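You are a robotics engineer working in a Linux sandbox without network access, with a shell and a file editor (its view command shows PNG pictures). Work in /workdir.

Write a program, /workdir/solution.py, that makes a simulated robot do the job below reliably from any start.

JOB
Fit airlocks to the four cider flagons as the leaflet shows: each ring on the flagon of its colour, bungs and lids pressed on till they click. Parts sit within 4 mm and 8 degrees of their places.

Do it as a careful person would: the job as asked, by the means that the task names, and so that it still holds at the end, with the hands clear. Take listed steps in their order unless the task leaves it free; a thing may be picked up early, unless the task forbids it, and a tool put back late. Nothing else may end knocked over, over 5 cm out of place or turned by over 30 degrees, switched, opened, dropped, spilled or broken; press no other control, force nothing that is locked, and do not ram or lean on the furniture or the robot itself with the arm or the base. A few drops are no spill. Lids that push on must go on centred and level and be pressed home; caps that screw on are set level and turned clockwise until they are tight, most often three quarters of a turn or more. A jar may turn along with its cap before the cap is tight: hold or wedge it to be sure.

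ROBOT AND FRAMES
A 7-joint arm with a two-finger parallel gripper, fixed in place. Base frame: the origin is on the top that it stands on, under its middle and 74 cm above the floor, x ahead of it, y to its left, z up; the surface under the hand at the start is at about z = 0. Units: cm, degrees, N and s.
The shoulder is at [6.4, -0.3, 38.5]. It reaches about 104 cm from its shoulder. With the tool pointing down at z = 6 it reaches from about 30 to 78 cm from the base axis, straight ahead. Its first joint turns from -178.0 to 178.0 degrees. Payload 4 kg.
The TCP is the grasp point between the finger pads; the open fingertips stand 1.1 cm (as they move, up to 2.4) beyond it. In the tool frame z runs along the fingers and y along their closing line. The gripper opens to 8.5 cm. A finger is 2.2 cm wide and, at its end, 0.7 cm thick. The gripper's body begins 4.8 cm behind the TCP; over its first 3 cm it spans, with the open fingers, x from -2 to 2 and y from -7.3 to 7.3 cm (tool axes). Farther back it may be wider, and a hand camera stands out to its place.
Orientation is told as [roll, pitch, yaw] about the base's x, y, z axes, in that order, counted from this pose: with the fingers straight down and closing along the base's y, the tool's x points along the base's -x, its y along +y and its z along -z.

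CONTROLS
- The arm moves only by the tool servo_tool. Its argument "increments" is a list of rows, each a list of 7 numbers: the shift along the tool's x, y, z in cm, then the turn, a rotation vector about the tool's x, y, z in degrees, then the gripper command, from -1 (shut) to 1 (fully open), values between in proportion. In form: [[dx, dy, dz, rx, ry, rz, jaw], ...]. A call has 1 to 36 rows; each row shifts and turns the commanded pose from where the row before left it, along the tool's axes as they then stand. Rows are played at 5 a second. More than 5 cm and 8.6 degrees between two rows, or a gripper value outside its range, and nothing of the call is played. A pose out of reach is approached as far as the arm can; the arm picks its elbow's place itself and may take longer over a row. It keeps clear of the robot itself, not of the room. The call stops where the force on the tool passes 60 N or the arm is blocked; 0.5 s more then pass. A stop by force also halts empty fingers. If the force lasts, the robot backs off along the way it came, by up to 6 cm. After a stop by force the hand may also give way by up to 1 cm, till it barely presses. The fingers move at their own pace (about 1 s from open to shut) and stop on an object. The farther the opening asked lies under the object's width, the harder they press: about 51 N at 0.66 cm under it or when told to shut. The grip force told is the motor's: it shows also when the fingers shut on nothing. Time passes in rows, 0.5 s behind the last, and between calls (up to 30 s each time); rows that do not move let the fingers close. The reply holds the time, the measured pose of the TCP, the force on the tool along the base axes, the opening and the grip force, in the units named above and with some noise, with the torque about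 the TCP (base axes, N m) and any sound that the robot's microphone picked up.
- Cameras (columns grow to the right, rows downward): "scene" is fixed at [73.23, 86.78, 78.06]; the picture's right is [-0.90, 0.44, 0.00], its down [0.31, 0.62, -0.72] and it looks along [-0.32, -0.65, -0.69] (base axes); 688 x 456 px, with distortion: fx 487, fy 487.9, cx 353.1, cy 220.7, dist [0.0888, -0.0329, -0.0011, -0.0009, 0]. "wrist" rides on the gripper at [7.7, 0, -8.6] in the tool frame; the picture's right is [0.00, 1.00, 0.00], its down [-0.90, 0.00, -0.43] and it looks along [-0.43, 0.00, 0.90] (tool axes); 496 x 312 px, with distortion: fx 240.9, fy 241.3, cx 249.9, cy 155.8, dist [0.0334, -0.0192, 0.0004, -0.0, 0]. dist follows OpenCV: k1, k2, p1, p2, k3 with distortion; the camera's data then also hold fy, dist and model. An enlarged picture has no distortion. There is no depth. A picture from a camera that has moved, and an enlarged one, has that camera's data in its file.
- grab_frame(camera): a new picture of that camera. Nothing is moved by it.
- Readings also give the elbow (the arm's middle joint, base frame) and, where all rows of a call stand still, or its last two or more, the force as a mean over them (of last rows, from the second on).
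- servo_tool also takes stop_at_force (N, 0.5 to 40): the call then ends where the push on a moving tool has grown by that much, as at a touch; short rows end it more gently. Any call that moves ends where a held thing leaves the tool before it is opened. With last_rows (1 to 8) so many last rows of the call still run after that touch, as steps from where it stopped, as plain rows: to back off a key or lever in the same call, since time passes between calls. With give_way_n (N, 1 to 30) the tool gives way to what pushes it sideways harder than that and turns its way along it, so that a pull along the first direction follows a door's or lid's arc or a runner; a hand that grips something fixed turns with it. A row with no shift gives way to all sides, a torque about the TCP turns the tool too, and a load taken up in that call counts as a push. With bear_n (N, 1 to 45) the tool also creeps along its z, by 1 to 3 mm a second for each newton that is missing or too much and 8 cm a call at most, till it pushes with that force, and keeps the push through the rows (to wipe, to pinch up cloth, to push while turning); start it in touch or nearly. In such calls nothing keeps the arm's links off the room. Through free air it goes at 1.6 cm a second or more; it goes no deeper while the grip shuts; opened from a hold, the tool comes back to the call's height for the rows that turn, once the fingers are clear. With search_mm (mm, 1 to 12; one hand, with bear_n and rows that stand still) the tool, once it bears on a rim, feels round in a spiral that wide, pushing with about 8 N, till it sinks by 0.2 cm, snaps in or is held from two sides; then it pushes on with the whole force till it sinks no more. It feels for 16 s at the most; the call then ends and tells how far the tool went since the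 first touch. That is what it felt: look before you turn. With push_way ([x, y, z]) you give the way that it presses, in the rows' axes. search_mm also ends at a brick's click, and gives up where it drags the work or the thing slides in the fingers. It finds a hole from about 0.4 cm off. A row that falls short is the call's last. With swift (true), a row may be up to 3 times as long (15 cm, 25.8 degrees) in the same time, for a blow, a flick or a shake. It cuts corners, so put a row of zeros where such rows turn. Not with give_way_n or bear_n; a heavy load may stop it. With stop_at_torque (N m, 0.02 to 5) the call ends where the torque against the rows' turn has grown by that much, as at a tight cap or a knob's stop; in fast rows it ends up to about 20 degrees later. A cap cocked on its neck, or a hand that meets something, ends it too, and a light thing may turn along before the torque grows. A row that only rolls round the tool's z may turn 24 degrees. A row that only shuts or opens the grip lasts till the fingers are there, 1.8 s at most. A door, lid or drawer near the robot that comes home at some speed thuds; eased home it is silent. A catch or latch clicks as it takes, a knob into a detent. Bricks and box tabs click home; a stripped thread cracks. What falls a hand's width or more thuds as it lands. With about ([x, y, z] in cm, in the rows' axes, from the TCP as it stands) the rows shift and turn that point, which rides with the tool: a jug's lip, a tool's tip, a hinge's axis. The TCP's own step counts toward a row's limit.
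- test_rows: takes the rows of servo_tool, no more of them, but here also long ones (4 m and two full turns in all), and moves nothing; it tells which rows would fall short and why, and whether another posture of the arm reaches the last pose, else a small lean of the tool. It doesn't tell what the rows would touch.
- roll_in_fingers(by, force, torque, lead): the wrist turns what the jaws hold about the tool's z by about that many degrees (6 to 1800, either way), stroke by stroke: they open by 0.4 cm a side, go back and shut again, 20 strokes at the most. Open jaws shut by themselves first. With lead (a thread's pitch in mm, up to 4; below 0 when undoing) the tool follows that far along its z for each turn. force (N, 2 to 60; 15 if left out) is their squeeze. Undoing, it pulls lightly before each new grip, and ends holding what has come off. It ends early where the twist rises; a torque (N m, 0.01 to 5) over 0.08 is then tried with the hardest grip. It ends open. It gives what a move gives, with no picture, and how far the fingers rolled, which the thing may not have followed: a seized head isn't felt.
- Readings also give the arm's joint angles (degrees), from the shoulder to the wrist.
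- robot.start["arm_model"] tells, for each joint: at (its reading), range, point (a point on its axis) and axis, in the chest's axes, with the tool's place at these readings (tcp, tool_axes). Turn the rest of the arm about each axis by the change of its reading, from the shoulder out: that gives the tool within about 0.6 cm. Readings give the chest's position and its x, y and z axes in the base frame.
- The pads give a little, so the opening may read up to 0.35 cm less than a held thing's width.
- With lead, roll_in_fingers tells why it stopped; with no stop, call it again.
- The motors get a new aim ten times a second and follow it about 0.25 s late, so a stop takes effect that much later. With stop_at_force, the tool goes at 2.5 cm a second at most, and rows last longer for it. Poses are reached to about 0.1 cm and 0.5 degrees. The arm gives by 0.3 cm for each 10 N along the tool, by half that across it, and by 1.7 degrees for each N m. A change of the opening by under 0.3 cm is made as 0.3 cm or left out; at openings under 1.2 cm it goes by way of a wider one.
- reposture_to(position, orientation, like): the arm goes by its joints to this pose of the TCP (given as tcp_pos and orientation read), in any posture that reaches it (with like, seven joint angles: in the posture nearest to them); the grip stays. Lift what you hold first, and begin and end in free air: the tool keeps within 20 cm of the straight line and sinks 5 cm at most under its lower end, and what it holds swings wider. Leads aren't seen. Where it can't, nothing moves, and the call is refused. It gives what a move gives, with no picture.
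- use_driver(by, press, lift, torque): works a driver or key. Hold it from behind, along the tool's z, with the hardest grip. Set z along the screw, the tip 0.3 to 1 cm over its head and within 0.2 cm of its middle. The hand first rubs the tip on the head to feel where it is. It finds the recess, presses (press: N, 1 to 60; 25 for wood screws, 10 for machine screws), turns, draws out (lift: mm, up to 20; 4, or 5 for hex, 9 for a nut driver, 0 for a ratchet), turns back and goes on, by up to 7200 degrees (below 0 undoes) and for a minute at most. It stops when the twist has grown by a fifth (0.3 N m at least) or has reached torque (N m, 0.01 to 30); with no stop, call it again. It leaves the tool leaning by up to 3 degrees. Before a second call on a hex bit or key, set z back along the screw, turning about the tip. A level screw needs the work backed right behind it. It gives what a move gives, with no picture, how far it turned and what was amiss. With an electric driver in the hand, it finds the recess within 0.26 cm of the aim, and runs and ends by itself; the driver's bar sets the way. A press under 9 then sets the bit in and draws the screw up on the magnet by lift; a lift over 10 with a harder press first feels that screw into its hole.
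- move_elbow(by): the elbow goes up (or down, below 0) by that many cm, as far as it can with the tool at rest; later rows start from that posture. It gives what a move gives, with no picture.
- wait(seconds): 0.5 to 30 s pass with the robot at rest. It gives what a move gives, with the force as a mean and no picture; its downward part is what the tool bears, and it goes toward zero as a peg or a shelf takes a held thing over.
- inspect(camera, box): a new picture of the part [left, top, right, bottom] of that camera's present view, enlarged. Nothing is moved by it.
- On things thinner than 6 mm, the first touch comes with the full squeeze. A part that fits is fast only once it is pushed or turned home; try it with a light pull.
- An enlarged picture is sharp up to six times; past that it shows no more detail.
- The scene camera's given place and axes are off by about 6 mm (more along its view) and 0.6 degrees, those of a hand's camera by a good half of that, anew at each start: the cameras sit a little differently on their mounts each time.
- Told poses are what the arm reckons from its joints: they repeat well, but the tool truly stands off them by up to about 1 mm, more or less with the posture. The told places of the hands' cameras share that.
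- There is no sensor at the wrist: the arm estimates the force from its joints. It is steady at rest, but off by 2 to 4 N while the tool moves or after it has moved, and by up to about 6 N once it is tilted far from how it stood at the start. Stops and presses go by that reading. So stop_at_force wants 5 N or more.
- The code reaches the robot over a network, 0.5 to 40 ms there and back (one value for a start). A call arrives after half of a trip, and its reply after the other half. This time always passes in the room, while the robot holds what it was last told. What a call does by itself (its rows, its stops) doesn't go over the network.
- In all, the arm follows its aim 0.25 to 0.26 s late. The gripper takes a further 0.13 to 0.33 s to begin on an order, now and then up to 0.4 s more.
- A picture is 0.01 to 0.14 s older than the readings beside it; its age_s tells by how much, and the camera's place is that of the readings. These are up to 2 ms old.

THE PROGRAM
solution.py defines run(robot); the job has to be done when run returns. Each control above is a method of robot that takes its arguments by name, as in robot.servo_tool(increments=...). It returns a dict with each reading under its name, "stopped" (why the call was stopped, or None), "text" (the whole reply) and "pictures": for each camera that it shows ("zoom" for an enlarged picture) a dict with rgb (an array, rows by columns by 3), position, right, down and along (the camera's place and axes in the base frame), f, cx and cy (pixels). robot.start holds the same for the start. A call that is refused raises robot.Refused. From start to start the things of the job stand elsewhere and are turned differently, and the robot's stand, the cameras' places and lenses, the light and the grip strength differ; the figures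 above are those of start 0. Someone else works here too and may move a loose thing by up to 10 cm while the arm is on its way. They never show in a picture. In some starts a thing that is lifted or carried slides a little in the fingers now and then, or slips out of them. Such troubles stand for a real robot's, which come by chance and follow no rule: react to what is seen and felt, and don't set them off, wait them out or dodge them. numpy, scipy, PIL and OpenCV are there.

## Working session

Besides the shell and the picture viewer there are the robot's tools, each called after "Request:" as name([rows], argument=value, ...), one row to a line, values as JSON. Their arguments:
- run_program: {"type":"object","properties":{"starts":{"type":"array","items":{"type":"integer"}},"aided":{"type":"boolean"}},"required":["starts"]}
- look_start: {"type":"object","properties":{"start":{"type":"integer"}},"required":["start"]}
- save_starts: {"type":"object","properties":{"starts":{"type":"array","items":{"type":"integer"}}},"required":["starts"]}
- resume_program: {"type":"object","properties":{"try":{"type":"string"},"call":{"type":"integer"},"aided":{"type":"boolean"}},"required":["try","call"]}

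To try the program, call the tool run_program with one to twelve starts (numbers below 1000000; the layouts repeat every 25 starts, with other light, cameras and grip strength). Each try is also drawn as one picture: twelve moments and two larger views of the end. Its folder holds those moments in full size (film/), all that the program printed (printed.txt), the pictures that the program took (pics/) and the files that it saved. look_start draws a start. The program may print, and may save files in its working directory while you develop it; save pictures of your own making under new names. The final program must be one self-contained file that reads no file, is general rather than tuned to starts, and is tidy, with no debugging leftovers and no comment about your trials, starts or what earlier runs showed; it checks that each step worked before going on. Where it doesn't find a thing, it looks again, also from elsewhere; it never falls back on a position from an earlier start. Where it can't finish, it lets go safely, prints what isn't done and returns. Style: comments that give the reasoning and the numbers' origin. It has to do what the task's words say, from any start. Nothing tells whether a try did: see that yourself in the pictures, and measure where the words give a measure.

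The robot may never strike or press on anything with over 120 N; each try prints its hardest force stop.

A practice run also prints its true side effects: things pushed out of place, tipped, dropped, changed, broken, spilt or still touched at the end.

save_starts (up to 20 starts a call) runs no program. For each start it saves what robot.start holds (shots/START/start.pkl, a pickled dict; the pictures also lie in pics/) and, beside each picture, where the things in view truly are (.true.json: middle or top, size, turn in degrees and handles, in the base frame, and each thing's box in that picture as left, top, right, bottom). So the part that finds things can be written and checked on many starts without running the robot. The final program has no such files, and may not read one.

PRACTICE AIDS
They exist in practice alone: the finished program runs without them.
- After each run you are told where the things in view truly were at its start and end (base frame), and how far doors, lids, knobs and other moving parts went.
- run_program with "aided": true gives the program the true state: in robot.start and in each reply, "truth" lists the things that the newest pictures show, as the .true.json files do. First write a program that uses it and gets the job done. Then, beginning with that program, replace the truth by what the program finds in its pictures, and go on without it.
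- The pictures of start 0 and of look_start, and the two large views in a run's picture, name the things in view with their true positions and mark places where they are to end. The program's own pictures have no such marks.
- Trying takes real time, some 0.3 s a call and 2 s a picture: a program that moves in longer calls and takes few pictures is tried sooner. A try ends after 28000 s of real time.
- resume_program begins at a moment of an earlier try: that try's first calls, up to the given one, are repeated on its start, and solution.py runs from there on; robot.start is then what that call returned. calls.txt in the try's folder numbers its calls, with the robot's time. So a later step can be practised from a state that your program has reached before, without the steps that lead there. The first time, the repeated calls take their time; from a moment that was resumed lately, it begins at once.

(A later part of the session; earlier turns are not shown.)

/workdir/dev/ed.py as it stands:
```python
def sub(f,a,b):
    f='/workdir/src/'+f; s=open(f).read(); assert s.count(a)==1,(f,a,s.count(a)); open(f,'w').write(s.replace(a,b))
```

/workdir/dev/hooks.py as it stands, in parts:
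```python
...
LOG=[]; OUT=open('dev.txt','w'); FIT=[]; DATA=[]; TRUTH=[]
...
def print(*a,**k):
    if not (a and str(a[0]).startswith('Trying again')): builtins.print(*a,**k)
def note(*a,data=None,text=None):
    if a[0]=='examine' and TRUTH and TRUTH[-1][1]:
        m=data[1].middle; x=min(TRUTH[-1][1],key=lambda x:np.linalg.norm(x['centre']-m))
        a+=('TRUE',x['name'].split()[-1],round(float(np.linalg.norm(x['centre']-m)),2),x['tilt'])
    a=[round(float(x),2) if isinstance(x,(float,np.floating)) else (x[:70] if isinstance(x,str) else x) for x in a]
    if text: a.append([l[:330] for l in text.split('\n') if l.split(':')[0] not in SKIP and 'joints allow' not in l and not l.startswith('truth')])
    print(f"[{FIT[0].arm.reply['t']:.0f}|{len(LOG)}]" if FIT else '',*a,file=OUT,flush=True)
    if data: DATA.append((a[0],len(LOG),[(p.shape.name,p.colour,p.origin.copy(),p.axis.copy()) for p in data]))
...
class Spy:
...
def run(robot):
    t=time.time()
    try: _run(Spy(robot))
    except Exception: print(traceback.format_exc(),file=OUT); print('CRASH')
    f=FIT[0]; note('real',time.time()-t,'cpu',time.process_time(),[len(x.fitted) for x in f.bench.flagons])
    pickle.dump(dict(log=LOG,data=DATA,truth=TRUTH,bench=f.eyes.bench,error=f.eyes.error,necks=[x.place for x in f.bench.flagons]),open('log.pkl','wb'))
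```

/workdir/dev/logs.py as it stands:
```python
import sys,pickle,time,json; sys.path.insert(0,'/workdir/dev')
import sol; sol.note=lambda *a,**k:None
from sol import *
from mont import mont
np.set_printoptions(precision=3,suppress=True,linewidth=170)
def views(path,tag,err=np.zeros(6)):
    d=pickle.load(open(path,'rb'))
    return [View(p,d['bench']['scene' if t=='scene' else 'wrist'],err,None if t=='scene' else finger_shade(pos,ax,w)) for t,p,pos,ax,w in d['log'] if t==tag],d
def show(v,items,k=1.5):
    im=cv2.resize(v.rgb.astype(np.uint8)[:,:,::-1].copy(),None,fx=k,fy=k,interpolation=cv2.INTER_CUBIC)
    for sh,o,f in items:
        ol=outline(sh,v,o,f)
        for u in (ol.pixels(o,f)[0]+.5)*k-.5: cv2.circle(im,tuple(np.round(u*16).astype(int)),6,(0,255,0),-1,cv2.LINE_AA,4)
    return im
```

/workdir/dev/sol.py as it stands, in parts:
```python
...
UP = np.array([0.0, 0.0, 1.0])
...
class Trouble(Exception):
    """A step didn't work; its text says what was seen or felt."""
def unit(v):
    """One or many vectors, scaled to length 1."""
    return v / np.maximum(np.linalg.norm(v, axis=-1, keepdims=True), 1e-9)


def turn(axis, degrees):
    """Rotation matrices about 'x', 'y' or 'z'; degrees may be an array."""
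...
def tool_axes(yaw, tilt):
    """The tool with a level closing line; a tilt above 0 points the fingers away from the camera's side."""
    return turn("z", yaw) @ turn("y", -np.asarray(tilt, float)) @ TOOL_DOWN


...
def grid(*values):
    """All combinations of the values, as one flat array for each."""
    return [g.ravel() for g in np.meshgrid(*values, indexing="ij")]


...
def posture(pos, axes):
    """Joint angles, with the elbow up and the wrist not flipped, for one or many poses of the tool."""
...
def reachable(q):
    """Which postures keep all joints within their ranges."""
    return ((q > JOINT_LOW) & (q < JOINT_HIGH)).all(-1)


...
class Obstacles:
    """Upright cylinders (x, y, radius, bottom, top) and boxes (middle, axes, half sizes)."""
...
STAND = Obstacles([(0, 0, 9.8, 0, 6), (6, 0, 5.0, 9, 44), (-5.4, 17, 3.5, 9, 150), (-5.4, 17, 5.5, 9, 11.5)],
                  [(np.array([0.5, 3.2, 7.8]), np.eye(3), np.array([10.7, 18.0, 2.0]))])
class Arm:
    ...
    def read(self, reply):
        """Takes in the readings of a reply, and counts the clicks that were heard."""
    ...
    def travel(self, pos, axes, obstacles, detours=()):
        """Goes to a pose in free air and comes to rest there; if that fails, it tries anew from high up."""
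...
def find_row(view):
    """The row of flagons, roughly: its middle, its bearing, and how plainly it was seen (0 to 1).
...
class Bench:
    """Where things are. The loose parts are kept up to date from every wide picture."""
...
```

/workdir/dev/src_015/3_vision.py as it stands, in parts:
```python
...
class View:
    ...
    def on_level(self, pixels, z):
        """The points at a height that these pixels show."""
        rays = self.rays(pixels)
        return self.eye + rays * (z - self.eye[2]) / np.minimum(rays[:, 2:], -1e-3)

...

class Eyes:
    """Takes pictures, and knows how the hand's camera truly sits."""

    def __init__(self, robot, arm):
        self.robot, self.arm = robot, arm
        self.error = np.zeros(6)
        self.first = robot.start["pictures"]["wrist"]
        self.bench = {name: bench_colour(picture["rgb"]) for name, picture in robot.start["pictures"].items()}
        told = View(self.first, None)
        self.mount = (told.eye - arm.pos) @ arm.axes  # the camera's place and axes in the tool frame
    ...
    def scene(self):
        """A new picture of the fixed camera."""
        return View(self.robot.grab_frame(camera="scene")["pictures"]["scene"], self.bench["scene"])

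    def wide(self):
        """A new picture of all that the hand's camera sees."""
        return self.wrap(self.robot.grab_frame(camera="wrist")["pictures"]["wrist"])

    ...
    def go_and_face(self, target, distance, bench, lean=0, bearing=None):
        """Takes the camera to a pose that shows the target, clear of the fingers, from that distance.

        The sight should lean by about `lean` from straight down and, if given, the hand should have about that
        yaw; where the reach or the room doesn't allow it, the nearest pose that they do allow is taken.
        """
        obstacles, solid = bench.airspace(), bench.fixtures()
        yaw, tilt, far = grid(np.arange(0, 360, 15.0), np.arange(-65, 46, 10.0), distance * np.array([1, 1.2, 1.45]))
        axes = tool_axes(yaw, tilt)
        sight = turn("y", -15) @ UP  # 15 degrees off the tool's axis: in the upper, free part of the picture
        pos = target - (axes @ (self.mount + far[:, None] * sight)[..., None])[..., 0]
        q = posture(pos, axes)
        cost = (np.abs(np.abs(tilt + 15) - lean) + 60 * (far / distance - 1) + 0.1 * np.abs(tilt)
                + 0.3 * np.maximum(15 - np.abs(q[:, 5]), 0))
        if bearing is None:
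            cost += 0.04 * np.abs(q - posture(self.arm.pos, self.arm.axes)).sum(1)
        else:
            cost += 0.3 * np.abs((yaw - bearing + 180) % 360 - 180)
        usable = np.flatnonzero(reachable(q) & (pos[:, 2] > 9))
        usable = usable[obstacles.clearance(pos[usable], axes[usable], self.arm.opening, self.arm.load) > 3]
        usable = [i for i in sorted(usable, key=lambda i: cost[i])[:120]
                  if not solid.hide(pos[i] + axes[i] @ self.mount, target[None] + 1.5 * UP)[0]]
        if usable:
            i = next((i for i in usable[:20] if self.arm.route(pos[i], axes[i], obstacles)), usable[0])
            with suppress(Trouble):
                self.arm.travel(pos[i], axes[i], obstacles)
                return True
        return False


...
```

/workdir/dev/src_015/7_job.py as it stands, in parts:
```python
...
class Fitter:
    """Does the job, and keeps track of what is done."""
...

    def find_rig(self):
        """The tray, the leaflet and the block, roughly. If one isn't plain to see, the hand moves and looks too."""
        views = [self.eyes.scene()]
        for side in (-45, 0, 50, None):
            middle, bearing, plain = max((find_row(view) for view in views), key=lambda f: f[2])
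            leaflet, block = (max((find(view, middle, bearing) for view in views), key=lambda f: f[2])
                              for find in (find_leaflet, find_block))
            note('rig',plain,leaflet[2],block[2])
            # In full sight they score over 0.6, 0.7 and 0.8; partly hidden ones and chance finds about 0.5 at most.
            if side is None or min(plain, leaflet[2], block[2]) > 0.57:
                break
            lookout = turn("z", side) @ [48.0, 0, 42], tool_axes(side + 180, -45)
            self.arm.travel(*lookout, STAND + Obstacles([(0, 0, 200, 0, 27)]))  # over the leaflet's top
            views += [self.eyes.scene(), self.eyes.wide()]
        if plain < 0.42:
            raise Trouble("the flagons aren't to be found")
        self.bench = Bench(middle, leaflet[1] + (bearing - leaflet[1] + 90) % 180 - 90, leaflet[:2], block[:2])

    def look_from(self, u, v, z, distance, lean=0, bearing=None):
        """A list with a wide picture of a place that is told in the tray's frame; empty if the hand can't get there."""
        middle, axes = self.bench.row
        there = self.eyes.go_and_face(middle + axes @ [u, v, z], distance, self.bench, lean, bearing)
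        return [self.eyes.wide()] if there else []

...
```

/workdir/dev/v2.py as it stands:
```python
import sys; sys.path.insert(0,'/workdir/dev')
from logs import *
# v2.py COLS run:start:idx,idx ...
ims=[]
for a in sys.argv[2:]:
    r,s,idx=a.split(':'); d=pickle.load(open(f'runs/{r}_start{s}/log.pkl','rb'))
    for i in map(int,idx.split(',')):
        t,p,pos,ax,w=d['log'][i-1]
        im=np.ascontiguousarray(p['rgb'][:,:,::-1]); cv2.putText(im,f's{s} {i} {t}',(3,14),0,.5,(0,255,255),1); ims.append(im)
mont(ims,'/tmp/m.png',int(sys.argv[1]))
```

View /tmp/m2.png

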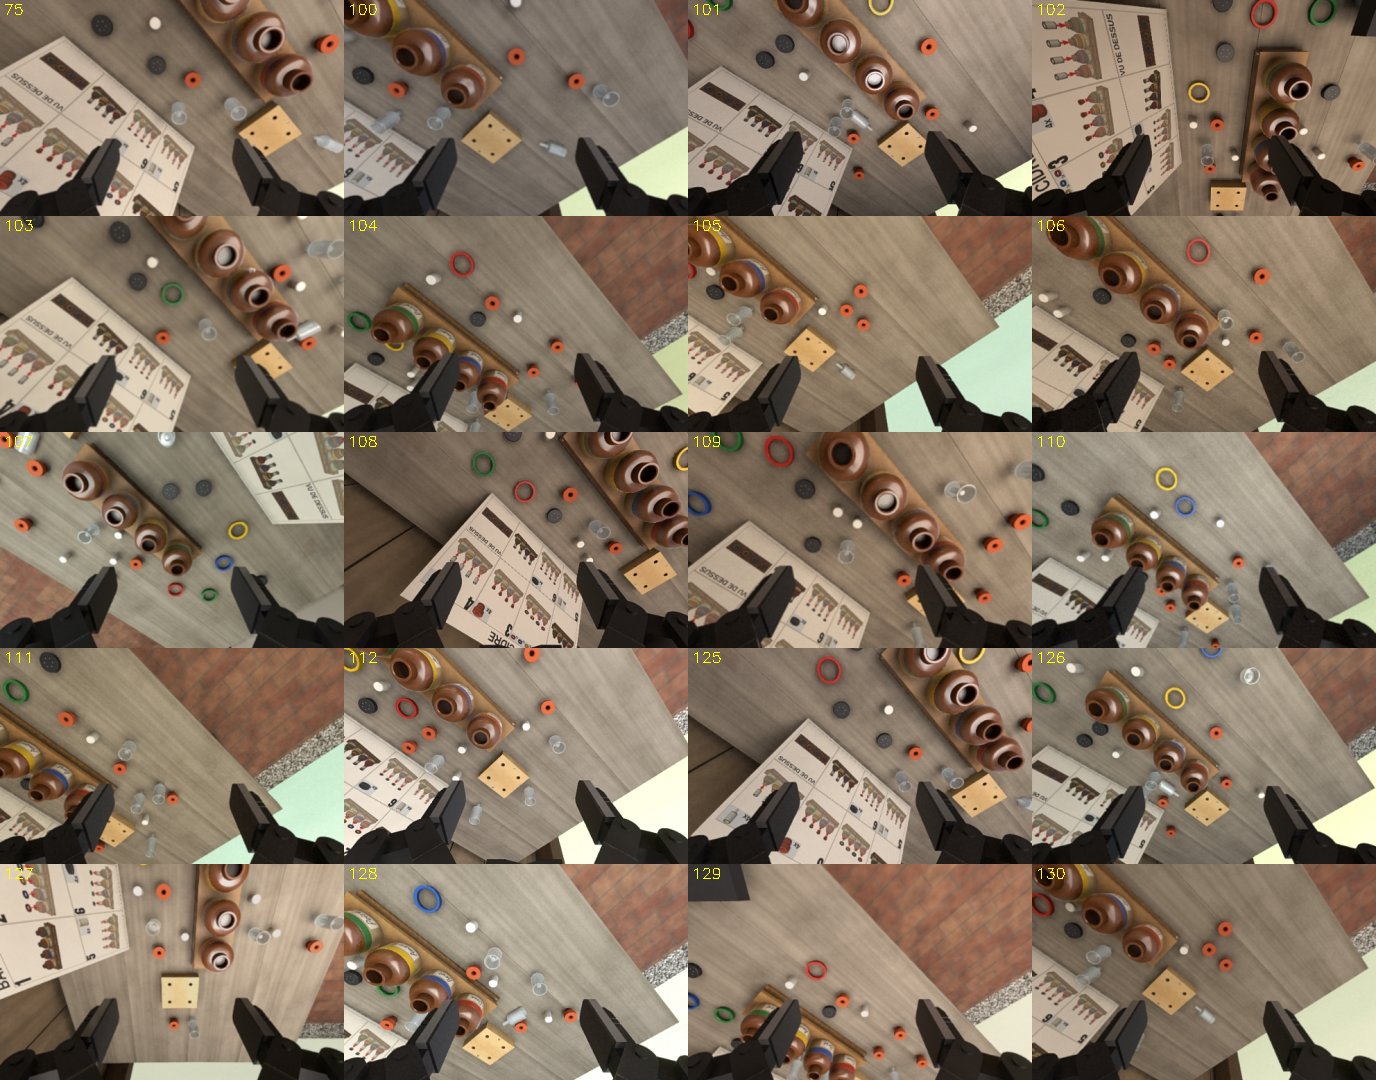

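```bash
cd /workdir && python3 - <<'E'
import sys; sys.path.insert(0,'dev')
from ed import sub
s=open('src/7_job.py').read()
a=s.index('    def find_rig(self):'); b=s.index('    def look_from(self')
s=s[:a]+'''    def look_out(self, over, target):
        """Pictures of both cameras, with the hand over a place and facing a target, before the bench is known."""
        yaw, tilt, z = grid(np.arange(0, 360, 15.0), np.arange(-60, 31, 10.0), [46.0, 40.0])
        pos, axes = np.r_[over[:2], 0] + z[:, None] * UP, tool_axes(yaw, tilt)
        facing = (axes @ SIGHT * unit(target - pos - axes @ self.eyes.mount)).sum(1) + z / 1000
        i = np.where(reachable(posture(pos, axes)), facing, -1).argmax()
        with suppress(Trouble):
            self.arm.travel(pos[i], axes[i], STAND + Obstacles([(0, 0, 200, 0, 27)]))  # over the leaflet's top
        return [self.eyes.scene(), self.eyes.wide()]

    def find_rig(self):
        """The tray, the leaflet and the block, roughly. If one isn't plain to see, the hand moves and looks too."""
        views = [self.eyes.scene()]
        aim = views[0].on_level(views[0].middle, 0)[0]  # even if its sight is blocked, it is aimed at the work
        over = unit(aim) * np.clip(np.linalg.norm(aim), 38, 48)
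        # In full sight the three score over 0.6, 0.7 and 0.8; partly hidden ones and chance finds 0.5 at most.
        middle, bearing, plain = find_row(views[0])
        for side in (0, 90, -90, 180):
            if plain < 0.57:
                views += self.look_out(over, aim + 12 * turn("z", side) @ unit(aim))
                middle, bearing, plain = max((middle, bearing, plain), *map(find_row, views[-2:]), key=lambda f: f[2])
                note('row',middle,bearing,plain)
        if plain < 0.42:
            raise Trouble("the flagons aren't to be found")
        for v in (30, -30, 9, -9, None):
            leaflet, block = (max((find(view, middle, bearing) for view in views), key=lambda f: f[2])
                              for find in (find_leaflet, find_block))
            note('rig',plain,leaflet[2],block[2])
            if v is None or min(leaflet[2], block[2]) > 0.57:
                break
            views += self.look_out(middle, np.r_[middle, 8] + v * turn("z", bearing)[:, 1])
        self.bench = Bench(middle, leaflet[1] + (bearing - leaflet[1] + 90) % 180 - 90, leaflet[:2], block[:2])

'''+s[b:]
open('src/7_job.py','w').write(s)
sub('src/3_vision.py','''        sight = turn("y", -15) @ UP  # 15 degrees off the tool's axis: in the upper, free part of the picture
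        pos = target - (axes @ (self.mount + far[:, None] * sight)[..., None])[..., 0]''','''        pos = target - (axes @ (self.mount + far[:, None] * SIGHT)[..., None])[..., 0]''')
sub('src/3_vision.py','''class Eyes:
''','''SIGHT = turn("y", -15) @ UP  # in the tool frame, the middle of that part of the picture which the fingers leave free


class Eyes:
''')
E
cat > dev/lookouts.py <<'E'

def run(robot):
    f=Fitter(Spy(robot)); v=f.eyes.scene(); aim=v.on_level(v.middle,0)[0]; over=unit(aim)*np.clip(np.linalg.norm(aim),38,48)
    rows=[find_row(v)]; scenes=[v.picture]
    for side in (0,90,-90,180):
        w=f.look_out(over,aim+12*turn('z',side)@unit(aim)); scenes.append(w[0].picture)
        if rows[-1][2]<.57: rows.append(find_row(w[0]))
    middle,bearing,plain=max(rows,key=lambda r:r[2])
    if plain<.42: middle,bearing=np.array([44.45,11.95]),45
    for v in (30,-30,9,-9): f.look_out(middle,np.r_[middle,8]+v*turn('z',bearing)[:,1])
    pickle.dump(dict(log=LOG,bench=f.eyes.bench,row=(middle,bearing,plain),scenes=scenes),open('log.pkl','wb'))
E
sed -i 's/f=FIT\[0\]; note(.real.,time.time()-t,.cpu.,time.process_time(),\[len(x.fitted) for x in f.bench.flagons\])/f=FIT[0]; FL=f.bench.flagons if f.bench else []; note("real",time.time()-t,"cpu",time.process_time(),[len(x.fitted) for x in FL])/; s/necks=\[x.place for x in f.bench.flagons\]/necks=[x.place for x in FL]/' dev/hooks.py
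dev/build.sh dev/hooks.py dev/lookouts.py
```

```text
Traceback (most recent call last):
  File "<stdin>", line 40, in <module>
  File "/workdir/dev/ed.py", line 2, in sub
    f='/workdir/src/'+f; s=open(f).read(); assert s.count(a)==1,(f,a,s.count(a)); open(f,'w').write(s.replace(a,b))
                           ~~~~^^^
FileNotFoundError: [Errno 2] No such file or directory: '/workdir/src/src/3_vision.py'
```

Request:
run_program(starts=[75,102,104,105,106,107,110,112])

```text
start 75: the program crashed; ended at 0 s after 1 calls; force stops 0; side effects: none; picture: runs/017_start75/film.png
truly, at the start (base frame, cm): airlock cup middle [62.8, 14.6, 3.9], turned 31.0 degrees; airlock cup middle [74.7, 42.6, 1.7], turned -24.0 degrees; float bell middle [45.4, -3.1, 1.7], turned 49.0 degrees; airlock cup middle [63.9, 1.8, 3.9], turned -55.0 degrees; rubber bung middle [56.8, 4.9, 1.5], turned 83.0 degrees; airlock lid middle [45.8, -14.4, 0.7], turned 150.0 degrees; airlock lid middle [53.9, -3.3, 0.7], turned -72.0 degrees; rubber bung middle [49.2, 32.7, 1.5], turned -6.0 degrees; leaflet middle [69.4, -14.9, 13.3], turned -135.0 degrees
truly, at the end (base frame, cm): airlock cup middle [62.8, 14.6, 3.9], turned 31.0 degrees; airlock cup middle [74.7, 42.6, 1.7], turned -24.0 degrees; float bell middle [45.4, -3.1, 1.7], turned 49.0 degrees; airlock cup middle [63.9, 1.8, 3.9], turned -55.0 degrees; rubber bung middle [56.8, 4.9, 1.5], turned 83.0 degrees; airlock lid middle [45.8, -14.4, 0.7], turned 150.0 degrees; airlock lid middle [53.9, -3.3, 0.7], turned -72.0 degrees; rubber bung middle [49.2, 32.7, 1.5], turned -6.0 degrees; leaflet middle [69.4, -14.9, 13.3], turned -135.0 degrees
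Traceback (most recent call last):
  File "solution.py", line 2066, in run
    w=f.look_out(over,aim+12*turn('z',side)@unit(aim)); scenes.append(w[0].picture)
  File "solution.py", line 1475, in look_out
    facing = (axes @ SIGHT * unit(target - pos - axes @ self.eyes.mount)).sum(1) + z / 1000
                     ^^^^^
NameError: name 'SIGHT' is not defined

start 102: the program crashed; ended at 0 s after 1 calls; force stops 0; side effects: none; picture: runs/017_start102/film.png
truly, at the start (base frame, cm): neck ring middle [8.3, -27.8, 0.6], turned 21.0 degrees; airlock cup middle [41.0, 4.8, 3.9], turned 38.0 degrees; float bell middle [45.2, -30.9, 1.7], turned 4.0 degrees; neck ring middle [-11.9, -37.5, 0.6], turned -168.0 degrees; airlock cup middle [44.4, -12.0, 3.9], turned 156.0 degrees; float bell middle [34.1, -42.9, 1.7], turned -136.0 degrees; neck ring middle [25.8, -41.4, 0.6], turned -136.0 degrees; airlock cup middle [42.2, -39.2, 3.9], turned 12.0 degrees; float bell middle [44.3, -6.2, 1.7], turned 36.0 degrees; neck ring middle [7.8, -15.7, 0.6], turned 86.0 degrees; airlock cup middle [76.4, -27.2, 3.9], turned -99.0 degrees; float bell middle [35.8, -13.5, 1.7], turned -145.0 degrees; rubber bung middle [48.2, 6.2, 1.5], turned -113.0 degrees; airlock lid middle [6.0, -36.4, 0.7], turned 122.0 degrees; rubber bung middle [50.0, -38.2, 1.5], turned 0.0 degrees; airlock lid middle [16.1, -35.3, 0.7], turned -34.0 degrees
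truly, at the end (base frame, cm): neck ring middle [8.3, -27.8, 0.6], turned 21.0 degrees; airlock cup middle [41.0, 4.8, 3.9], turned 38.0 degrees; float bell middle [45.2, -30.9, 1.7], turned 4.0 degrees; neck ring middle [-11.9, -37.5, 0.6], turned -168.0 degrees; airlock cup middle [44.4, -12.0, 3.9], turned 156.0 degrees; float bell middle [34.1, -42.9, 1.7], turned -136.0 degrees; neck ring middle [25.8, -41.4, 0.6], turned -136.0 degrees; airlock cup middle [42.2, -39.2, 3.9], turned 12.0 degrees; float bell middle [44.3, -6.2, 1.7], turned 36.0 degrees; neck ring middle [7.8, -15.7, 0.6], turned 86.0 degrees; airlock cup middle [76.4, -27.2, 3.9], turned -99.0 degrees; float bell middle [35.8, -13.5, 1.7], turned -145.0 degrees; rubber bung middle [48.2, 6.2, 1.5], turned -113.0 degrees; airlock lid middle [6.0, -36.4, 0.7], turned 122.0 degrees; rubber bung middle [50.0, -38.2, 1.5], turned 0.0 degrees; airlock lid middle [16.1, -35.3, 0.7], turned -34.0 degrees
Traceback (most recent call last):
  File "solution.py", line 2066, in run
    w=f.look_out(over,aim+12*turn('z',side)@unit(aim)); scenes.append(w[0].picture)
  File "solution.py", line 1475, in look_out
    facing = (axes @ SIGHT * unit(target - pos - axes @ self.eyes.mount)).sum(1) + z / 1000
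                     ^^^^^
NameError: name 'SIGHT' is not defined

start 104: the program crashed; ended at 0 s after 1 calls; force stops 0; side effects: none; picture: runs/017_start104/film.png
truly, at the start (base frame, cm): neck ring middle [29.5, 30.2, 0.6], turned 143.0 degrees; airlock cup middle [69.4, 53.7, 3.9], turned -47.0 degrees; float bell middle [32.6, 23.4, 1.7], turned 116.0 degrees; neck ring middle [39.1, -7.9, 0.6], turned -163.0 degrees; airlock cup middle [63.4, 20.4, 3.9], turned 70.0 degrees; float bell middle [42.0, 43.1, 1.7], turned 93.0 degrees; neck ring middle [50.3, 8.5, 0.6], turned 104.0 degrees; airlock cup middle [83.4, 28.6, 3.9], turned -175.0 degrees; float bell middle [65.4, 10.3, 1.7], turned 84.0 degrees; neck ring middle [44.1, 0.9, 0.6], turned -114.0 degrees; airlock cup middle [68.7, 29.9, 3.9], turned -98.0 degrees; float bell middle [60.0, 11.8, 1.7], turned 100.0 degrees; rubber bung middle [59.5, 47.9, 1.5], turned -164.0 degrees; airlock lid middle [43.2, 32.5, 0.7], turned -74.0 degrees; rubber bung middle [38.1, 36.9, 1.5], turned -92.0 degrees; airlock lid middle [56.3, 1.1, 0.7], turned -150.0 degrees
truly, at the end (base frame, cm): neck ring middle [29.5, 30.2, 0.6], turned 143.0 degrees; airlock cup middle [69.4, 53.7, 3.9], turned -47.0 degrees; float bell middle [32.6, 23.4, 1.7], turned 116.0 degrees; neck ring middle [39.1, -7.9, 0.6], turned -163.0 degrees; airlock cup middle [63.4, 20.4, 3.9], turned 70.0 degrees; float bell middle [42.0, 43.1, 1.7], turned 93.0 degrees; neck ring middle [50.3, 8.5, 0.6], turned 104.0 degrees; airlock cup middle [83.4, 28.6, 3.9], turned -175.0 degrees; float bell middle [65.4, 10.3, 1.7], turned 84.0 degrees; neck ring middle [44.1, 0.9, 0.6], turned -114.0 degrees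; airlock cup middle [68.7, 29.9, 3.9], turned -98.0 degrees; float bell middle [60.0, 11.8, 1.7], turned 100.0 degrees; rubber bung middle [59.5, 47.9, 1.5], turned -164.0 degrees; airlock lid middle [43.2, 32.5, 0.7], turned -74.0 degrees; rubber bung middle [38.1, 36.9, 1.5], turned -92.0 degrees; airlock lid middle [56.3, 1.1, 0.7], turned -150.0 degrees
Traceback (most recent call last):
  File "solution.py", line 2066, in run
    w=f.look_out(over,aim+12*turn('z',side)@unit(aim)); scenes.append(w[0].picture)
  File "solution.py", line 1475, in look_out
    facing = (axes @ SIGHT * unit(target - pos - axes @ self.eyes.mount)).sum(1) + z / 1000
                     ^^^^^
NameError: name 'SIGHT' is not defined

start 105: the program crashed; ended at 0 s after 1 calls; force stops 0; side effects: none; picture: runs/017_start105/film.png
truly, at the start (base frame, cm): neck ring middle [43.0, -14.9, 0.6], turned 125.0 degrees; airlock cup middle [84.6, 3.5, 3.9], turned -156.0 degrees; float bell middle [28.9, 16.9, 1.7], turned -14.0 degrees; neck ring middle [21.4, -17.5, 0.6], turned 176.0 degrees; airlock cup middle [54.3, -0.8, 3.9], turned 55.0 degrees; float bell middle [53.9, 20.4, 1.7], turned -56.0 degrees; neck ring middle [17.4, 2.9, 0.6], turned -87.0 degrees; airlock cup middle [75.9, 25.7, 1.7], turned 134.0 degrees; float bell middle [47.8, -20.4, 1.7], turned -51.0 degrees; neck ring middle [14.1, -29.8, 0.6], turned 28.0 degrees; airlock cup middle [60.5, -5.3, 3.9], turned -152.0 degrees; float bell middle [43.3, -5.9, 1.7], turned 152.0 degrees; rubber bung middle [58.2, 31.9, 1.5], turned -145.0 degrees; airlock lid middle [19.6, -7.8, 0.7], turned 66.0 degrees; rubber bung middle [48.2, 31.2, 1.5], turned 103.0 degrees; airlock lid middle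 [49.3, -8.9, 0.7], turned 176.0 degrees
truly, at the end (base frame, cm): neck ring middle [43.0, -14.9, 0.6], turned 125.0 degrees; airlock cup middle [84.6, 3.5, 3.9], turned -156.0 degrees; float bell middle [28.9, 16.9, 1.7], turned -14.0 degrees; neck ring middle [21.4, -17.5, 0.6], turned 176.0 degrees; airlock cup middle [54.3, -0.8, 3.9], turned 55.0 degrees; float bell middle [53.9, 20.4, 1.7], turned -56.0 degrees; neck ring middle [17.4, 2.9, 0.6], turned -87.0 degrees; airlock cup middle [75.9, 25.7, 1.7], turned 134.0 degrees; float bell middle [47.8, -20.4, 1.7], turned -51.0 degrees; neck ring middle [14.1, -29.8, 0.6], turned 28.0 degrees; airlock cup middle [60.5, -5.3, 3.9], turned -152.0 degrees; float bell middle [43.3, -5.9, 1.7], turned 152.0 degrees; rubber bung middle [58.2, 31.9, 1.5], turned -145.0 degrees; airlock lid middle [19.6, -7.8, 0.7], turned 66.0 degrees; rubber bung middle [48.2, 31.2, 1.5], turned 103.0 degrees; airlock lid middle [49.3, -8.9, 0.7], turned 176.0 degrees
Traceback (most recent call last):
  File "solution.py", line 2066, in run
    w=f.look_out(over,aim+12*turn('z',side)@unit(aim)); scenes.append(w[0].picture)
  File "solution.py", line 1475, in look_out
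    facing = (axes @ SIGHT * unit(target - pos - axes @ self.eyes.mount)).sum(1) + z / 1000
                     ^^^^^
NameError: name 'SIGHT' is not defined

start 106: the program crashed; ended at 0 s after 1 calls; force stops 0; side effects: none; picture: runs/017_start106/film.png
truly, at the start (base frame, cm): neck ring middle [37.4, 16.8, 0.6], turned 179.0 degrees; airlock cup middle [72.2, 39.8, 3.9], turned 75.0 degrees; float bell middle [26.4, -14.8, 1.7], turned 26.0 degrees; neck ring middle [16.5, -9.5, 0.6], turned -130.0 degrees; airlock cup middle [62.2, 42.0, 3.9], turned -145.0 degrees; float bell middle [51.7, -19.1, 1.7], turned -155.0 degrees; neck ring middle [21.1, -17.8, 0.6], turned -128.0 degrees; airlock cup middle [52.5, 23.2, 3.9], turned 4.0 degrees; float bell middle [60.5, 23.9, 1.7], turned 164.0 degrees; neck ring middle [21.1, -32.3, 0.6], turned -166.0 degrees; airlock cup middle [80.8, 9.6, 3.9], turned -27.0 degrees; float bell middle [47.6, -21.0, 1.7], turned 152.0 degrees; rubber bung middle [62.8, 3.5, 1.5], turned -135.0 degrees; airlock lid middle [21.3, 12.3, 0.7], turned 87.0 degrees; rubber bung middle [42.7, 31.6, 1.5], turned -154.0 degrees; airlock lid middle [47.9, -8.3, 0.7], turned 123.0 degrees
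truly, at the end (base frame, cm): neck ring middle [37.4, 16.8, 0.6], turned 179.0 degrees; airlock cup middle [72.2, 39.8, 3.9], turned 75.0 degrees; float bell middle [26.4, -14.8, 1.7], turned 26.0 degrees; neck ring middle [16.5, -9.5, 0.6], turned -130.0 degrees; airlock cup middle [62.2, 42.0, 3.9], turned -145.0 degrees; float bell middle [51.7, -19.1, 1.7], turned -155.0 degrees; neck ring middle [21.1, -17.8, 0.6], turned -128.0 degrees; airlock cup middle [52.5, 23.2, 3.9], turned 4.0 degrees; float bell middle [60.5, 23.9, 1.7], turned 164.0 degrees; neck ring middle [21.1, -32.3, 0.6], turned -166.0 degrees; airlock cup middle [80.8, 9.6, 3.9], turned -27.0 degrees; float bell middle [47.6, -21.0, 1.7], turned 152.0 degrees; rubber bung middle [62.8, 3.5, 1.5], turned -135.0 degrees; airlock lid middle [21.3, 12.3, 0.7], turned 87.0 degrees; rubber bung middle [42.7, 31.6, 1.5], turned -154.0 degrees; airlock lid middle [47.9, -8.3, 0.7], turned 123.0 degrees
Traceback (most recent call last):
  File "solution.py", line 2066, in run
    w=f.look_out(over,aim+12*turn('z',side)@unit(aim)); scenes.append(w[0].picture)
  File "solution.py", line 1475, in look_out
    facing = (axes @ SIGHT * unit(target - pos - axes @ self.eyes.mount)).sum(1) + z / 1000
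                     ^^^^^
NameError: name 'SIGHT' is not defined

start 107: the program crashed; ended at 0 s after 1 calls; force stops 0; side effects: none; picture: runs/017_start107/film.png
truly, at the start (base frame, cm): neck ring middle [81.0, 26.0, 0.6], turned 51.0 degrees; airlock cup middle [35.4, -7.2, 1.7], turned 52.0 degrees; float bell middle [44.9, -20.6, 1.7], turned 143.0 degrees; neck ring middle [70.1, 41.5, 0.6], turned 72.0 degrees; airlock cup middle [57.8, 3.1, 3.9], turned -175.0 degrees; float bell middle [59.3, 9.9, 1.7], turned -140.0 degrees; neck ring middle [58.7, 44.0, 0.6], turned -94.0 degrees; airlock cup middle [30.8, 15.4, 3.9], turned 24.0 degrees; float bell middle [67.9, 7.2, 1.7], turned -93.0 degrees; neck ring middle [83.5, 38.0, 0.6], turned -100.0 degrees; airlock cup middle [36.1, 23.9, 3.9], turned 135.0 degrees; float bell middle [67.2, -7.6, 1.7], turned 112.0 degrees; rubber bung middle [36.1, -12.2, 1.5], turned 75.0 degrees; airlock lid middle [75.4, 4.2, 0.7], turned 55.0 degrees; rubber bung middle [42.2, -7.3, 1.5], turned -136.0 degrees; airlock lid middle [77.2, 54.7, 0.7], turned 112.0 degrees
truly, at the end (base frame, cm): neck ring middle [81.0, 26.0, 0.6], turned 51.0 degrees; airlock cup middle [35.4, -7.2, 1.7], turned 52.0 degrees; float bell middle [44.9, -20.6, 1.7], turned 143.0 degrees; neck ring middle [70.1, 41.5, 0.6], turned 72.0 degrees; airlock cup middle [57.8, 3.1, 3.9], turned -175.0 degrees; float bell middle [59.3, 9.9, 1.7], turned -140.0 degrees; neck ring middle [58.7, 44.0, 0.6], turned -94.0 degrees; airlock cup middle [30.8, 15.4, 3.9], turned 24.0 degrees; float bell middle [67.9, 7.2, 1.7], turned -93.0 degrees; neck ring middle [83.5, 38.0, 0.6], turned -100.0 degrees;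 airlock cup middle [36.1, 23.9, 3.9], turned 135.0 degrees; float bell middle [67.2, -7.6, 1.7], turned 112.0 degrees; rubber bung middle [36.1, -12.2, 1.5], turned 75.0 degrees; airlock lid middle [75.4, 4.2, 0.7], turned 55.0 degrees; rubber bung middle [42.2, -7.3, 1.5], turned -136.0 degrees; airlock lid middle [77.2, 54.7, 0.7], turned 112.0 degrees
Traceback (most recent call last):
  File "solution.py", line 2066, in run
    w=f.look_out(over,aim+12*turn('z',side)@unit(aim)); scenes.append(w[0].picture)
  File "solution.py", line 1475, in look_out
    facing = (axes @ SIGHT * unit(target - pos - axes @ self.eyes.mount)).sum(1) + z / 1000
                     ^^^^^
NameError: name 'SIGHT' is not defined

start 110: the program crashed; ended at 0 s after 1 calls; force stops 0; side effects: none; picture: runs/017_start110/film.png
truly, at the start (base frame, cm): neck ring middle [47.9, -25.4, 0.6], turned -149.0 degrees; airlock cup middle [73.2, 42.9, 3.9], turned 109.0 degrees; float bell middle [38.8, 18.5, 1.7], turned 108.0 degrees; neck ring middle [37.1, 26.7, 0.6], turned 111.0 degrees; airlock cup middle [56.5, 52.4, 3.9], turned -135.0 degrees; float bell middle [52.2, 2.4, 1.7], turned 83.0 degrees; neck ring middle [30.1, 22.3, 0.6], turned -141.0 degrees; airlock cup middle [86.9, 24.3, 3.9], turned -111.0 degrees; float bell middle [52.3, -4.9, 1.7], turned -103.0 degrees; neck ring middle [40.9, -15.0, 0.6], turned 76.0 degrees; airlock cup middle [63.6, 40.9, 3.9], turned 147.0 degrees; float bell middle [41.2, 36.2, 1.7], turned -152.0 degrees; rubber bung middle [54.3, 42.4, 1.5], turned -64.0 degrees; airlock lid middle [37.8, -4.7, 0.7], turned -28.0 degrees; rubber bung middle [65.4, 17.5, 1.5], turned -169.0 degrees; airlock lid middle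 [28.8, -10.6, 0.7], turned -46.0 degrees
truly, at the end (base frame, cm): neck ring middle [47.9, -25.4, 0.6], turned -149.0 degrees; airlock cup middle [73.2, 42.9, 3.9], turned 109.0 degrees; float bell middle [38.8, 18.5, 1.7], turned 108.0 degrees; neck ring middle [37.1, 26.7, 0.6], turned 111.0 degrees; airlock cup middle [56.5, 52.4, 3.9], turned -135.0 degrees; float bell middle [52.2, 2.4, 1.7], turned 83.0 degrees; neck ring middle [30.1, 22.3, 0.6], turned -141.0 degrees; airlock cup middle [86.9, 24.3, 3.9], turned -111.0 degrees; float bell middle [52.3, -4.9, 1.7], turned -103.0 degrees; neck ring middle [40.9, -15.0, 0.6], turned 76.0 degrees; airlock cup middle [63.6, 40.9, 3.9], turned 147.0 degrees; float bell middle [41.2, 36.2, 1.7], turned -152.0 degrees; rubber bung middle [54.3, 42.4, 1.5], turned -64.0 degrees; airlock lid middle [37.8, -4.7, 0.7], turned -28.0 degrees; rubber bung middle [65.4, 17.5, 1.5], turned -169.0 degrees; airlock lid middle [28.8, -10.6, 0.7], turned -46.0 degrees
Traceback (most recent call last):
  File "solution.py", line 2066, in run
    w=f.look_out(over,aim+12*turn('z',side)@unit(aim)); scenes.append(w[0].picture)
  File "solution.py", line 1475, in look_out
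    facing = (axes @ SIGHT * unit(target - pos - axes @ self.eyes.mount)).sum(1) + z / 1000
                     ^^^^^
NameError: name 'SIGHT' is not defined

start 112: the program crashed; ended at 0 s after 1 calls; force stops 0; side effects: none; picture: runs/017_start112/film.png
truly, at the start (base frame, cm): neck ring middle [43.1, -13.8, 0.6], turned 50.0 degrees; airlock cup middle [51.7, 26.8, 3.9], turned -70.0 degrees; float bell middle [47.5, 18.4, 1.7], turned 1.0 degrees; neck ring middle [17.8, 1.2, 0.6], turned -45.0 degrees; airlock cup middle [57.7, -7.5, 3.9], turned -36.0 degrees; float bell middle [64.2, -3.3, 1.7], turned 98.0 degrees; neck ring middle [31.5, -24.4, 0.6], turned -168.0 degrees; airlock cup middle [77.3, 2.2, 3.9], turned 102.0 degrees; float bell middle [54.4, -0.1, 1.7], turned 159.0 degrees; airlock cup middle [69.5, 19.9, 3.9], turned -130.0 degrees; float bell middle [37.6, -17.7, 1.7], turned -56.0 degrees; rubber bung middle [42.5, 24.0, 1.5], turned -13.0 degrees; airlock lid middle [42.5, -24.0, 0.7], turned 37.0 degrees; rubber bung middle [49.6, -8.5, 1.5], turned 10.0 degrees; airlock lid middle [15.2, -27.5, 0.7], turned 111.0 degrees; rubber bung middle [30.5, 19.3, 1.5], turned 25.0 degrees
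truly, at the end (base frame, cm): neck ring middle [43.1, -13.8, 0.6], turned 50.0 degrees; airlock cup middle [51.7, 26.8, 3.9], turned -70.0 degrees; float bell middle [47.5, 18.4, 1.7], turned 1.0 degrees; neck ring middle [17.8, 1.2, 0.6], turned -45.0 degrees; airlock cup middle [57.7, -7.5, 3.9], turned -36.0 degrees; float bell middle [64.2, -3.3, 1.7], turned 98.0 degrees; neck ring middle [31.5, -24.4, 0.6], turned -168.0 degrees; airlock cup middle [77.3, 2.2, 3.9], turned 102.0 degrees; float bell middle [54.4, -0.1, 1.7], turned 159.0 degrees; airlock cup middle [69.5, 19.9, 3.9], turned -130.0 degrees; float bell middle [37.6, -17.7, 1.7], turned -56.0 degrees; rubber bung middle [42.5, 24.0, 1.5], turned -13.0 degrees; airlock lid middle [42.5, -24.0, 0.7], turned 37.0 degrees; rubber bung middle [49.6, -8.5, 1.5], turned 10.0 degrees; airlock lid middle [15.2, -27.5, 0.7], turned 111.0 degrees; rubber bung middle [30.5, 19.3, 1.5], turned 25.0 degrees
Traceback (most recent call last):
  File "solution.py", line 2066, in run
    w=f.look_out(over,aim+12*turn('z',side)@unit(aim)); scenes.append(w[0].picture)
  File "solution.py", line 1475, in look_out
    facing = (axes @ SIGHT * unit(target - pos - axes @ self.eyes.mount)).sum(1) + z / 1000
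                     ^^^^^
NameError: name 'SIGHT' is not defined
```

```bash
cd /workdir && python3 - <<'E'
import sys; sys.path.insert(0,'dev')
from ed import sub
sub('3_vision.py','''        sight = turn("y", -15) @ UP  # 15 degrees off the tool's axis: in the upper, free part of the picture
        pos = target - (axes @ (self.mount + far[:, None] * sight)[..., None])[..., 0]''','''        pos = target - (axes @ (self.mount + far[:, None] * SIGHT)[..., None])[..., 0]''')
sub('3_vision.py','''class Eyes:
''','''SIGHT = turn("y", -15) @ UP  # in the tool frame, the middle of that part of the picture which the fingers leave free


class Eyes:
''')
E
dev/build.sh dev/hooks.py dev/lookouts.py; python3 -m pyflakes solution.py 2>&1 | head; grep -n SIGHT solution.py
```

```text
python3.13: No module named pyflakes
693:SIGHT = turn("y", -15) @ UP  # in the tool frame, the middle of that part of the picture which the fingers leave free
745:        pos = target - (axes @ (self.mount + far[:, None] * SIGHT)[..., None])[..., 0]
1477:        facing = (axes @ SIGHT * unit(target - pos - axes @ self.eyes.mount)).sum(1) + z / 1000
```

Request:
run_program(starts=[75,102,105,107,110])

```text
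start 75: the program ran to its end; ended at 60 s after 28 calls; force stops 0; side effects: none; picture: runs/018_start75/film.png
truly, at the start (base frame, cm): airlock cup middle [62.8, 14.6, 3.9], turned 31.0 degrees; airlock cup middle [74.7, 42.6, 1.7], turned -24.0 degrees; float bell middle [45.4, -3.1, 1.7], turned 49.0 degrees; airlock cup middle [63.9, 1.8, 3.9], turned -55.0 degrees; rubber bung middle [56.8, 4.9, 1.5], turned 83.0 degrees; airlock lid middle [45.8, -14.4, 0.7], turned 150.0 degrees; airlock lid middle [53.9, -3.3, 0.7], turned -72.0 degrees; rubber bung middle [49.2, 32.7, 1.5], turned -6.0 degrees; leaflet middle [69.4, -14.9, 13.3], turned -135.0 degrees
truly, at the end (base frame, cm): neck ring middle [37.1, -16.7, 0.6], turned 121.0 degrees; airlock cup middle [62.8, 14.6, 3.9], turned 31.0 degrees; float bell middle [20.9, 25.5, 1.7], turned 18.0 degrees; neck ring middle [18.0, -3.9, 0.6], turned 55.0 degrees; airlock cup middle [74.7, 42.6, 1.7], turned -24.0 degrees; float bell middle [45.4, -3.1, 1.7], turned 49.0 degrees; neck ring middle [33.3, 14.0, 0.6], turned 152.0 degrees; airlock cup middle [63.9, 1.8, 3.9], turned -55.0 degrees; float bell middle [39.2, 32.6, 1.7], turned -23.0 degrees; neck ring middle [14.7, -18.7, 0.6], turned -36.0 degrees; airlock cup middle [57.1, 52.1, 3.9], turned -142.0 degrees; float bell middle [28.2, -5.2, 1.7], turned 77.0 degrees; rubber bung middle [56.8, 4.9, 1.5], turned 83.0 degrees; airlock lid middle [45.8, -14.4, 0.7], turned 150.0 degrees; rubber bung middle [54.7, 46.3, 1.5], turned 125.0 degrees; airlock lid middle [29.1, -22.4, 0.7], turned -140.0 degrees

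start 102: the program ran to its end; ended at 46 s after 27 calls; force stops 0; side effects: none; picture: runs/018_start102/film.png
truly, at the start (base frame, cm): neck ring middle [8.3, -27.8, 0.6], turned 21.0 degrees; airlock cup middle [41.0, 4.8, 3.9], turned 38.0 degrees; float bell middle [45.2, -30.9, 1.7], turned 4.0 degrees; neck ring middle [-11.9, -37.5, 0.6], turned -168.0 degrees; airlock cup middle [44.4, -12.0, 3.9], turned 156.0 degrees; float bell middle [34.1, -42.9, 1.7], turned -136.0 degrees; neck ring middle [25.8, -41.4, 0.6], turned -136.0 degrees; airlock cup middle [42.2, -39.2, 3.9], turned 12.0 degrees; float bell middle [44.3, -6.2, 1.7], turned 36.0 degrees; neck ring middle [7.8, -15.7, 0.6], turned 86.0 degrees; airlock cup middle [76.4, -27.2, 3.9], turned -99.0 degrees; float bell middle [35.8, -13.5, 1.7], turned -145.0 degrees; rubber bung middle [48.2, 6.2, 1.5], turned -113.0 degrees; airlock lid middle [6.0, -36.4, 0.7], turned 122.0 degrees; rubber bung middle [50.0, -38.2, 1.5], turned 0.0 degrees; airlock lid middle [16.1, -35.3, 0.7], turned -34.0 degrees
truly, at the end (base frame, cm): neck ring middle [8.3, -27.8, 0.6], turned 21.0 degrees; airlock cup middle [41.0, 4.8, 3.9], turned 38.0 degrees; float bell middle [45.2, -30.9, 1.7], turned 4.0 degrees; neck ring middle [-11.9, -37.5, 0.6], turned -168.0 degrees; airlock cup middle [44.4, -12.0, 3.9], turned 156.0 degrees; float bell middle [34.1, -42.9, 1.7], turned -136.0 degrees; neck ring middle [25.8, -41.4, 0.6], turned -136.0 degrees; airlock cup middle [42.2, -39.2, 3.9], turned 12.0 degrees; float bell middle [44.3, -6.2, 1.7], turned 36.0 degrees; neck ring middle [7.8, -15.7, 0.6], turned 86.0 degrees; airlock cup middle [76.4, -27.2, 3.9], turned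 -99.0 degrees; float bell middle [35.8, -13.5, 1.7], turned -145.0 degrees; rubber bung middle [48.2, 6.2, 1.5], turned -113.0 degrees; airlock lid middle [6.0, -36.4, 0.7], turned 122.0 degrees; rubber bung middle [50.0, -38.2, 1.5], turned 0.0 degrees; airlock lid middle [16.1, -35.3, 0.7], turned -34.0 degrees

start 105: the program ran to its end; ended at 51 s after 27 calls; force stops 0; side effects: none; picture: runs/018_start105/film.png
truly, at the start (base frame, cm): neck ring middle [43.0, -14.9, 0.6], turned 125.0 degrees; airlock cup middle [84.6, 3.5, 3.9], turned -156.0 degrees; float bell middle [28.9, 16.9, 1.7], turned -14.0 degrees; neck ring middle [21.4, -17.5, 0.6], turned 176.0 degrees; airlock cup middle [54.3, -0.8, 3.9], turned 55.0 degrees; float bell middle [53.9, 20.4, 1.7], turned -56.0 degrees; neck ring middle [17.4, 2.9, 0.6], turned -87.0 degrees; airlock cup middle [75.9, 25.7, 1.7], turned 134.0 degrees; float bell middle [47.8, -20.4, 1.7], turned -51.0 degrees; neck ring middle [14.1, -29.8, 0.6], turned 28.0 degrees; airlock cup middle [60.5, -5.3, 3.9], turned -152.0 degrees; float bell middle [43.3, -5.9, 1.7], turned 152.0 degrees; rubber bung middle [58.2, 31.9, 1.5], turned -145.0 degrees; airlock lid middle [19.6, -7.8, 0.7], turned 66.0 degrees; rubber bung middle [48.2, 31.2, 1.5], turned 103.0 degrees; airlock lid middle [49.3, -8.9, 0.7], turned 176.0 degrees
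truly, at the end (base frame, cm): neck ring middle [43.0, -14.9, 0.6], turned 125.0 degrees; airlock cup middle [84.6, 3.5, 3.9], turned -156.0 degrees; float bell middle [28.9, 16.9, 1.7], turned -14.0 degrees; neck ring middle [21.4, -17.5, 0.6], turned 176.0 degrees; airlock cup middle [54.3, -0.8, 3.9], turned 55.0 degrees; float bell middle [53.9, 20.4, 1.7], turned -56.0 degrees; neck ring middle [17.4, 2.9, 0.6], turned -87.0 degrees; airlock cup middle [75.9, 25.7, 1.7], turned 134.0 degrees; float bell middle [47.8, -20.4, 1.7], turned -51.0 degrees; neck ring middle [14.1, -29.8, 0.6], turned 28.0 degrees; airlock cup middle [60.5, -5.3, 3.9], turned -152.0 degrees; float bell middle [43.3, -5.9, 1.7], turned 152.0 degrees; rubber bung middle [58.2, 31.9, 1.5], turned -145.0 degrees; airlock lid middle [19.6, -7.8, 0.7], turned 66.0 degrees; rubber bung middle [48.2, 31.2, 1.5], turned 103.0 degrees; airlock lid middle [49.3, -8.9, 0.7], turned 176.0 degrees

start 107: the program ran to its end; ended at 45 s after 26 calls; force stops 0; side effects: none; picture: runs/018_start107/film.png
truly, at the start (base frame, cm): neck ring middle [81.0, 26.0, 0.6], turned 51.0 degrees; airlock cup middle [35.4, -7.2, 1.7], turned 52.0 degrees; float bell middle [44.9, -20.6, 1.7], turned 143.0 degrees; neck ring middle [70.1, 41.5, 0.6], turned 72.0 degrees; airlock cup middle [57.8, 3.1, 3.9], turned -175.0 degrees; float bell middle [59.3, 9.9, 1.7], turned -140.0 degrees; neck ring middle [58.7, 44.0, 0.6], turned -94.0 degrees; airlock cup middle [30.8, 15.4, 3.9], turned 24.0 degrees; float bell middle [67.9, 7.2, 1.7], turned -93.0 degrees; neck ring middle [83.5, 38.0, 0.6], turned -100.0 degrees; airlock cup middle [36.1, 23.9, 3.9], turned 135.0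 degrees; float bell middle [67.2, -7.6, 1.7], turned 112.0 degrees; rubber bung middle [36.1, -12.2, 1.5], turned 75.0 degrees; airlock lid middle [75.4, 4.2, 0.7], turned 55.0 degrees; rubber bung middle [42.2, -7.3, 1.5], turned -136.0 degrees; airlock lid middle [77.2, 54.7, 0.7], turned 112.0 degrees
truly, at the end (base frame, cm): neck ring middle [81.0, 26.0, 0.6], turned 51.0 degrees; airlock cup middle [35.4, -7.2, 1.7], turned 52.0 degrees; float bell middle [44.9, -20.6, 1.7], turned 143.0 degrees; neck ring middle [70.1, 41.5, 0.6], turned 72.0 degrees; airlock cup middle [57.8, 3.1, 3.9], turned -175.0 degrees; float bell middle [59.3, 9.9, 1.7], turned -140.0 degrees; neck ring middle [58.7, 44.0, 0.6], turned -94.0 degrees; airlock cup middle [30.8, 15.4, 3.9], turned 24.0 degrees; float bell middle [67.9, 7.2, 1.7], turned -93.0 degrees; neck ring middle [83.5, 38.0, 0.6], turned -100.0 degrees; airlock cup middle [36.1, 23.9, 3.9], turned 135.0 degrees; float bell middle [67.2, -7.6, 1.7], turned 112.0 degrees; rubber bung middle [36.1, -12.2, 1.5], turned 75.0 degrees; airlock lid middle [75.4, 4.2, 0.7], turned 55.0 degrees; rubber bung middle [42.2, -7.3, 1.5], turned -136.0 degrees; airlock lid middle [77.2, 54.7, 0.7], turned 112.0 degrees

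start 110: the program ran to its end; ended at 52 s after 28 calls; force stops 0; side effects: none; picture: runs/018_start110/film.png
truly, at the start (base frame, cm): neck ring middle [47.9, -25.4, 0.6], turned -149.0 degrees; airlock cup middle [73.2, 42.9, 3.9], turned 109.0 degrees; float bell middle [38.8, 18.5, 1.7], turned 108.0 degrees; neck ring middle [37.1, 26.7, 0.6], turned 111.0 degrees; airlock cup middle [56.5, 52.4, 3.9], turned -135.0 degrees; float bell middle [52.2, 2.4, 1.7], turned 83.0 degrees; neck ring middle [30.1, 22.3, 0.6], turned -141.0 degrees; airlock cup middle [86.9, 24.3, 3.9], turned -111.0 degrees; float bell middle [52.3, -4.9, 1.7], turned -103.0 degrees; neck ring middle [40.9, -15.0, 0.6], turned 76.0 degrees; airlock cup middle [63.6, 40.9, 3.9], turned 147.0 degrees; float bell middle [41.2, 36.2, 1.7], turned -152.0 degrees; rubber bung middle [54.3, 42.4, 1.5], turned -64.0 degrees; airlock lid middle [37.8, -4.7, 0.7], turned -28.0 degrees; rubber bung middle [65.4, 17.5, 1.5], turned -169.0 degrees; airlock lid middle [28.8, -10.6, 0.7], turned -46.0 degrees
truly, at the end (base frame, cm): neck ring middle [47.9, -25.4, 0.6], turned -149.0 degrees; airlock cup middle [73.2, 42.9, 3.9], turned 109.0 degrees; float bell middle [38.8, 18.5, 1.7], turned 108.0 degrees; neck ring middle [37.1, 26.7, 0.6], turned 111.0 degrees; airlock cup middle [56.5, 52.4, 3.9], turned -135.0 degrees; float bell middle [52.2, 2.4, 1.7], turned 83.0 degrees; neck ring middle [30.1, 22.3, 0.6], turned -141.0 degrees; airlock cup middle [86.9, 24.3, 3.9], turned -111.0 degrees; float bell middle [52.3, -4.9, 1.7], turned -103.0 degrees; neck ring middle [40.9, -15.0, 0.6], turned 76.0 degrees; airlock cup middle [63.6, 40.9, 3.9], turned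 147.0 degrees; float bell middle [41.2, 36.2, 1.7], turned -152.0 degrees; rubber bung middle [54.3, 42.4, 1.5], turned -64.0 degrees; airlock lid middle [37.8, -4.7, 0.7], turned -28.0 degrees; rubber bung middle [65.4, 17.5, 1.5], turned -169.0 degrees; airlock lid middle [28.8, -10.6, 0.7], turned -46.0 degrees
```

```bash
cd /workdir && python3 dev/v2.py 4 018:75:1,2,3,4,5,6,7,8 018:107:1,2,3,4,5,6,7,8 && python3 -c "
import cv2; im=cv2.imread('/tmp/m.png'); print(im.shape); cv2.imwrite('/tmp/m.png',cv2.resize(im,None,fx=.72,fy=.72,interpolation=cv2.INTER_AREA))"
```

```text
(1248, 1984, 3)
```

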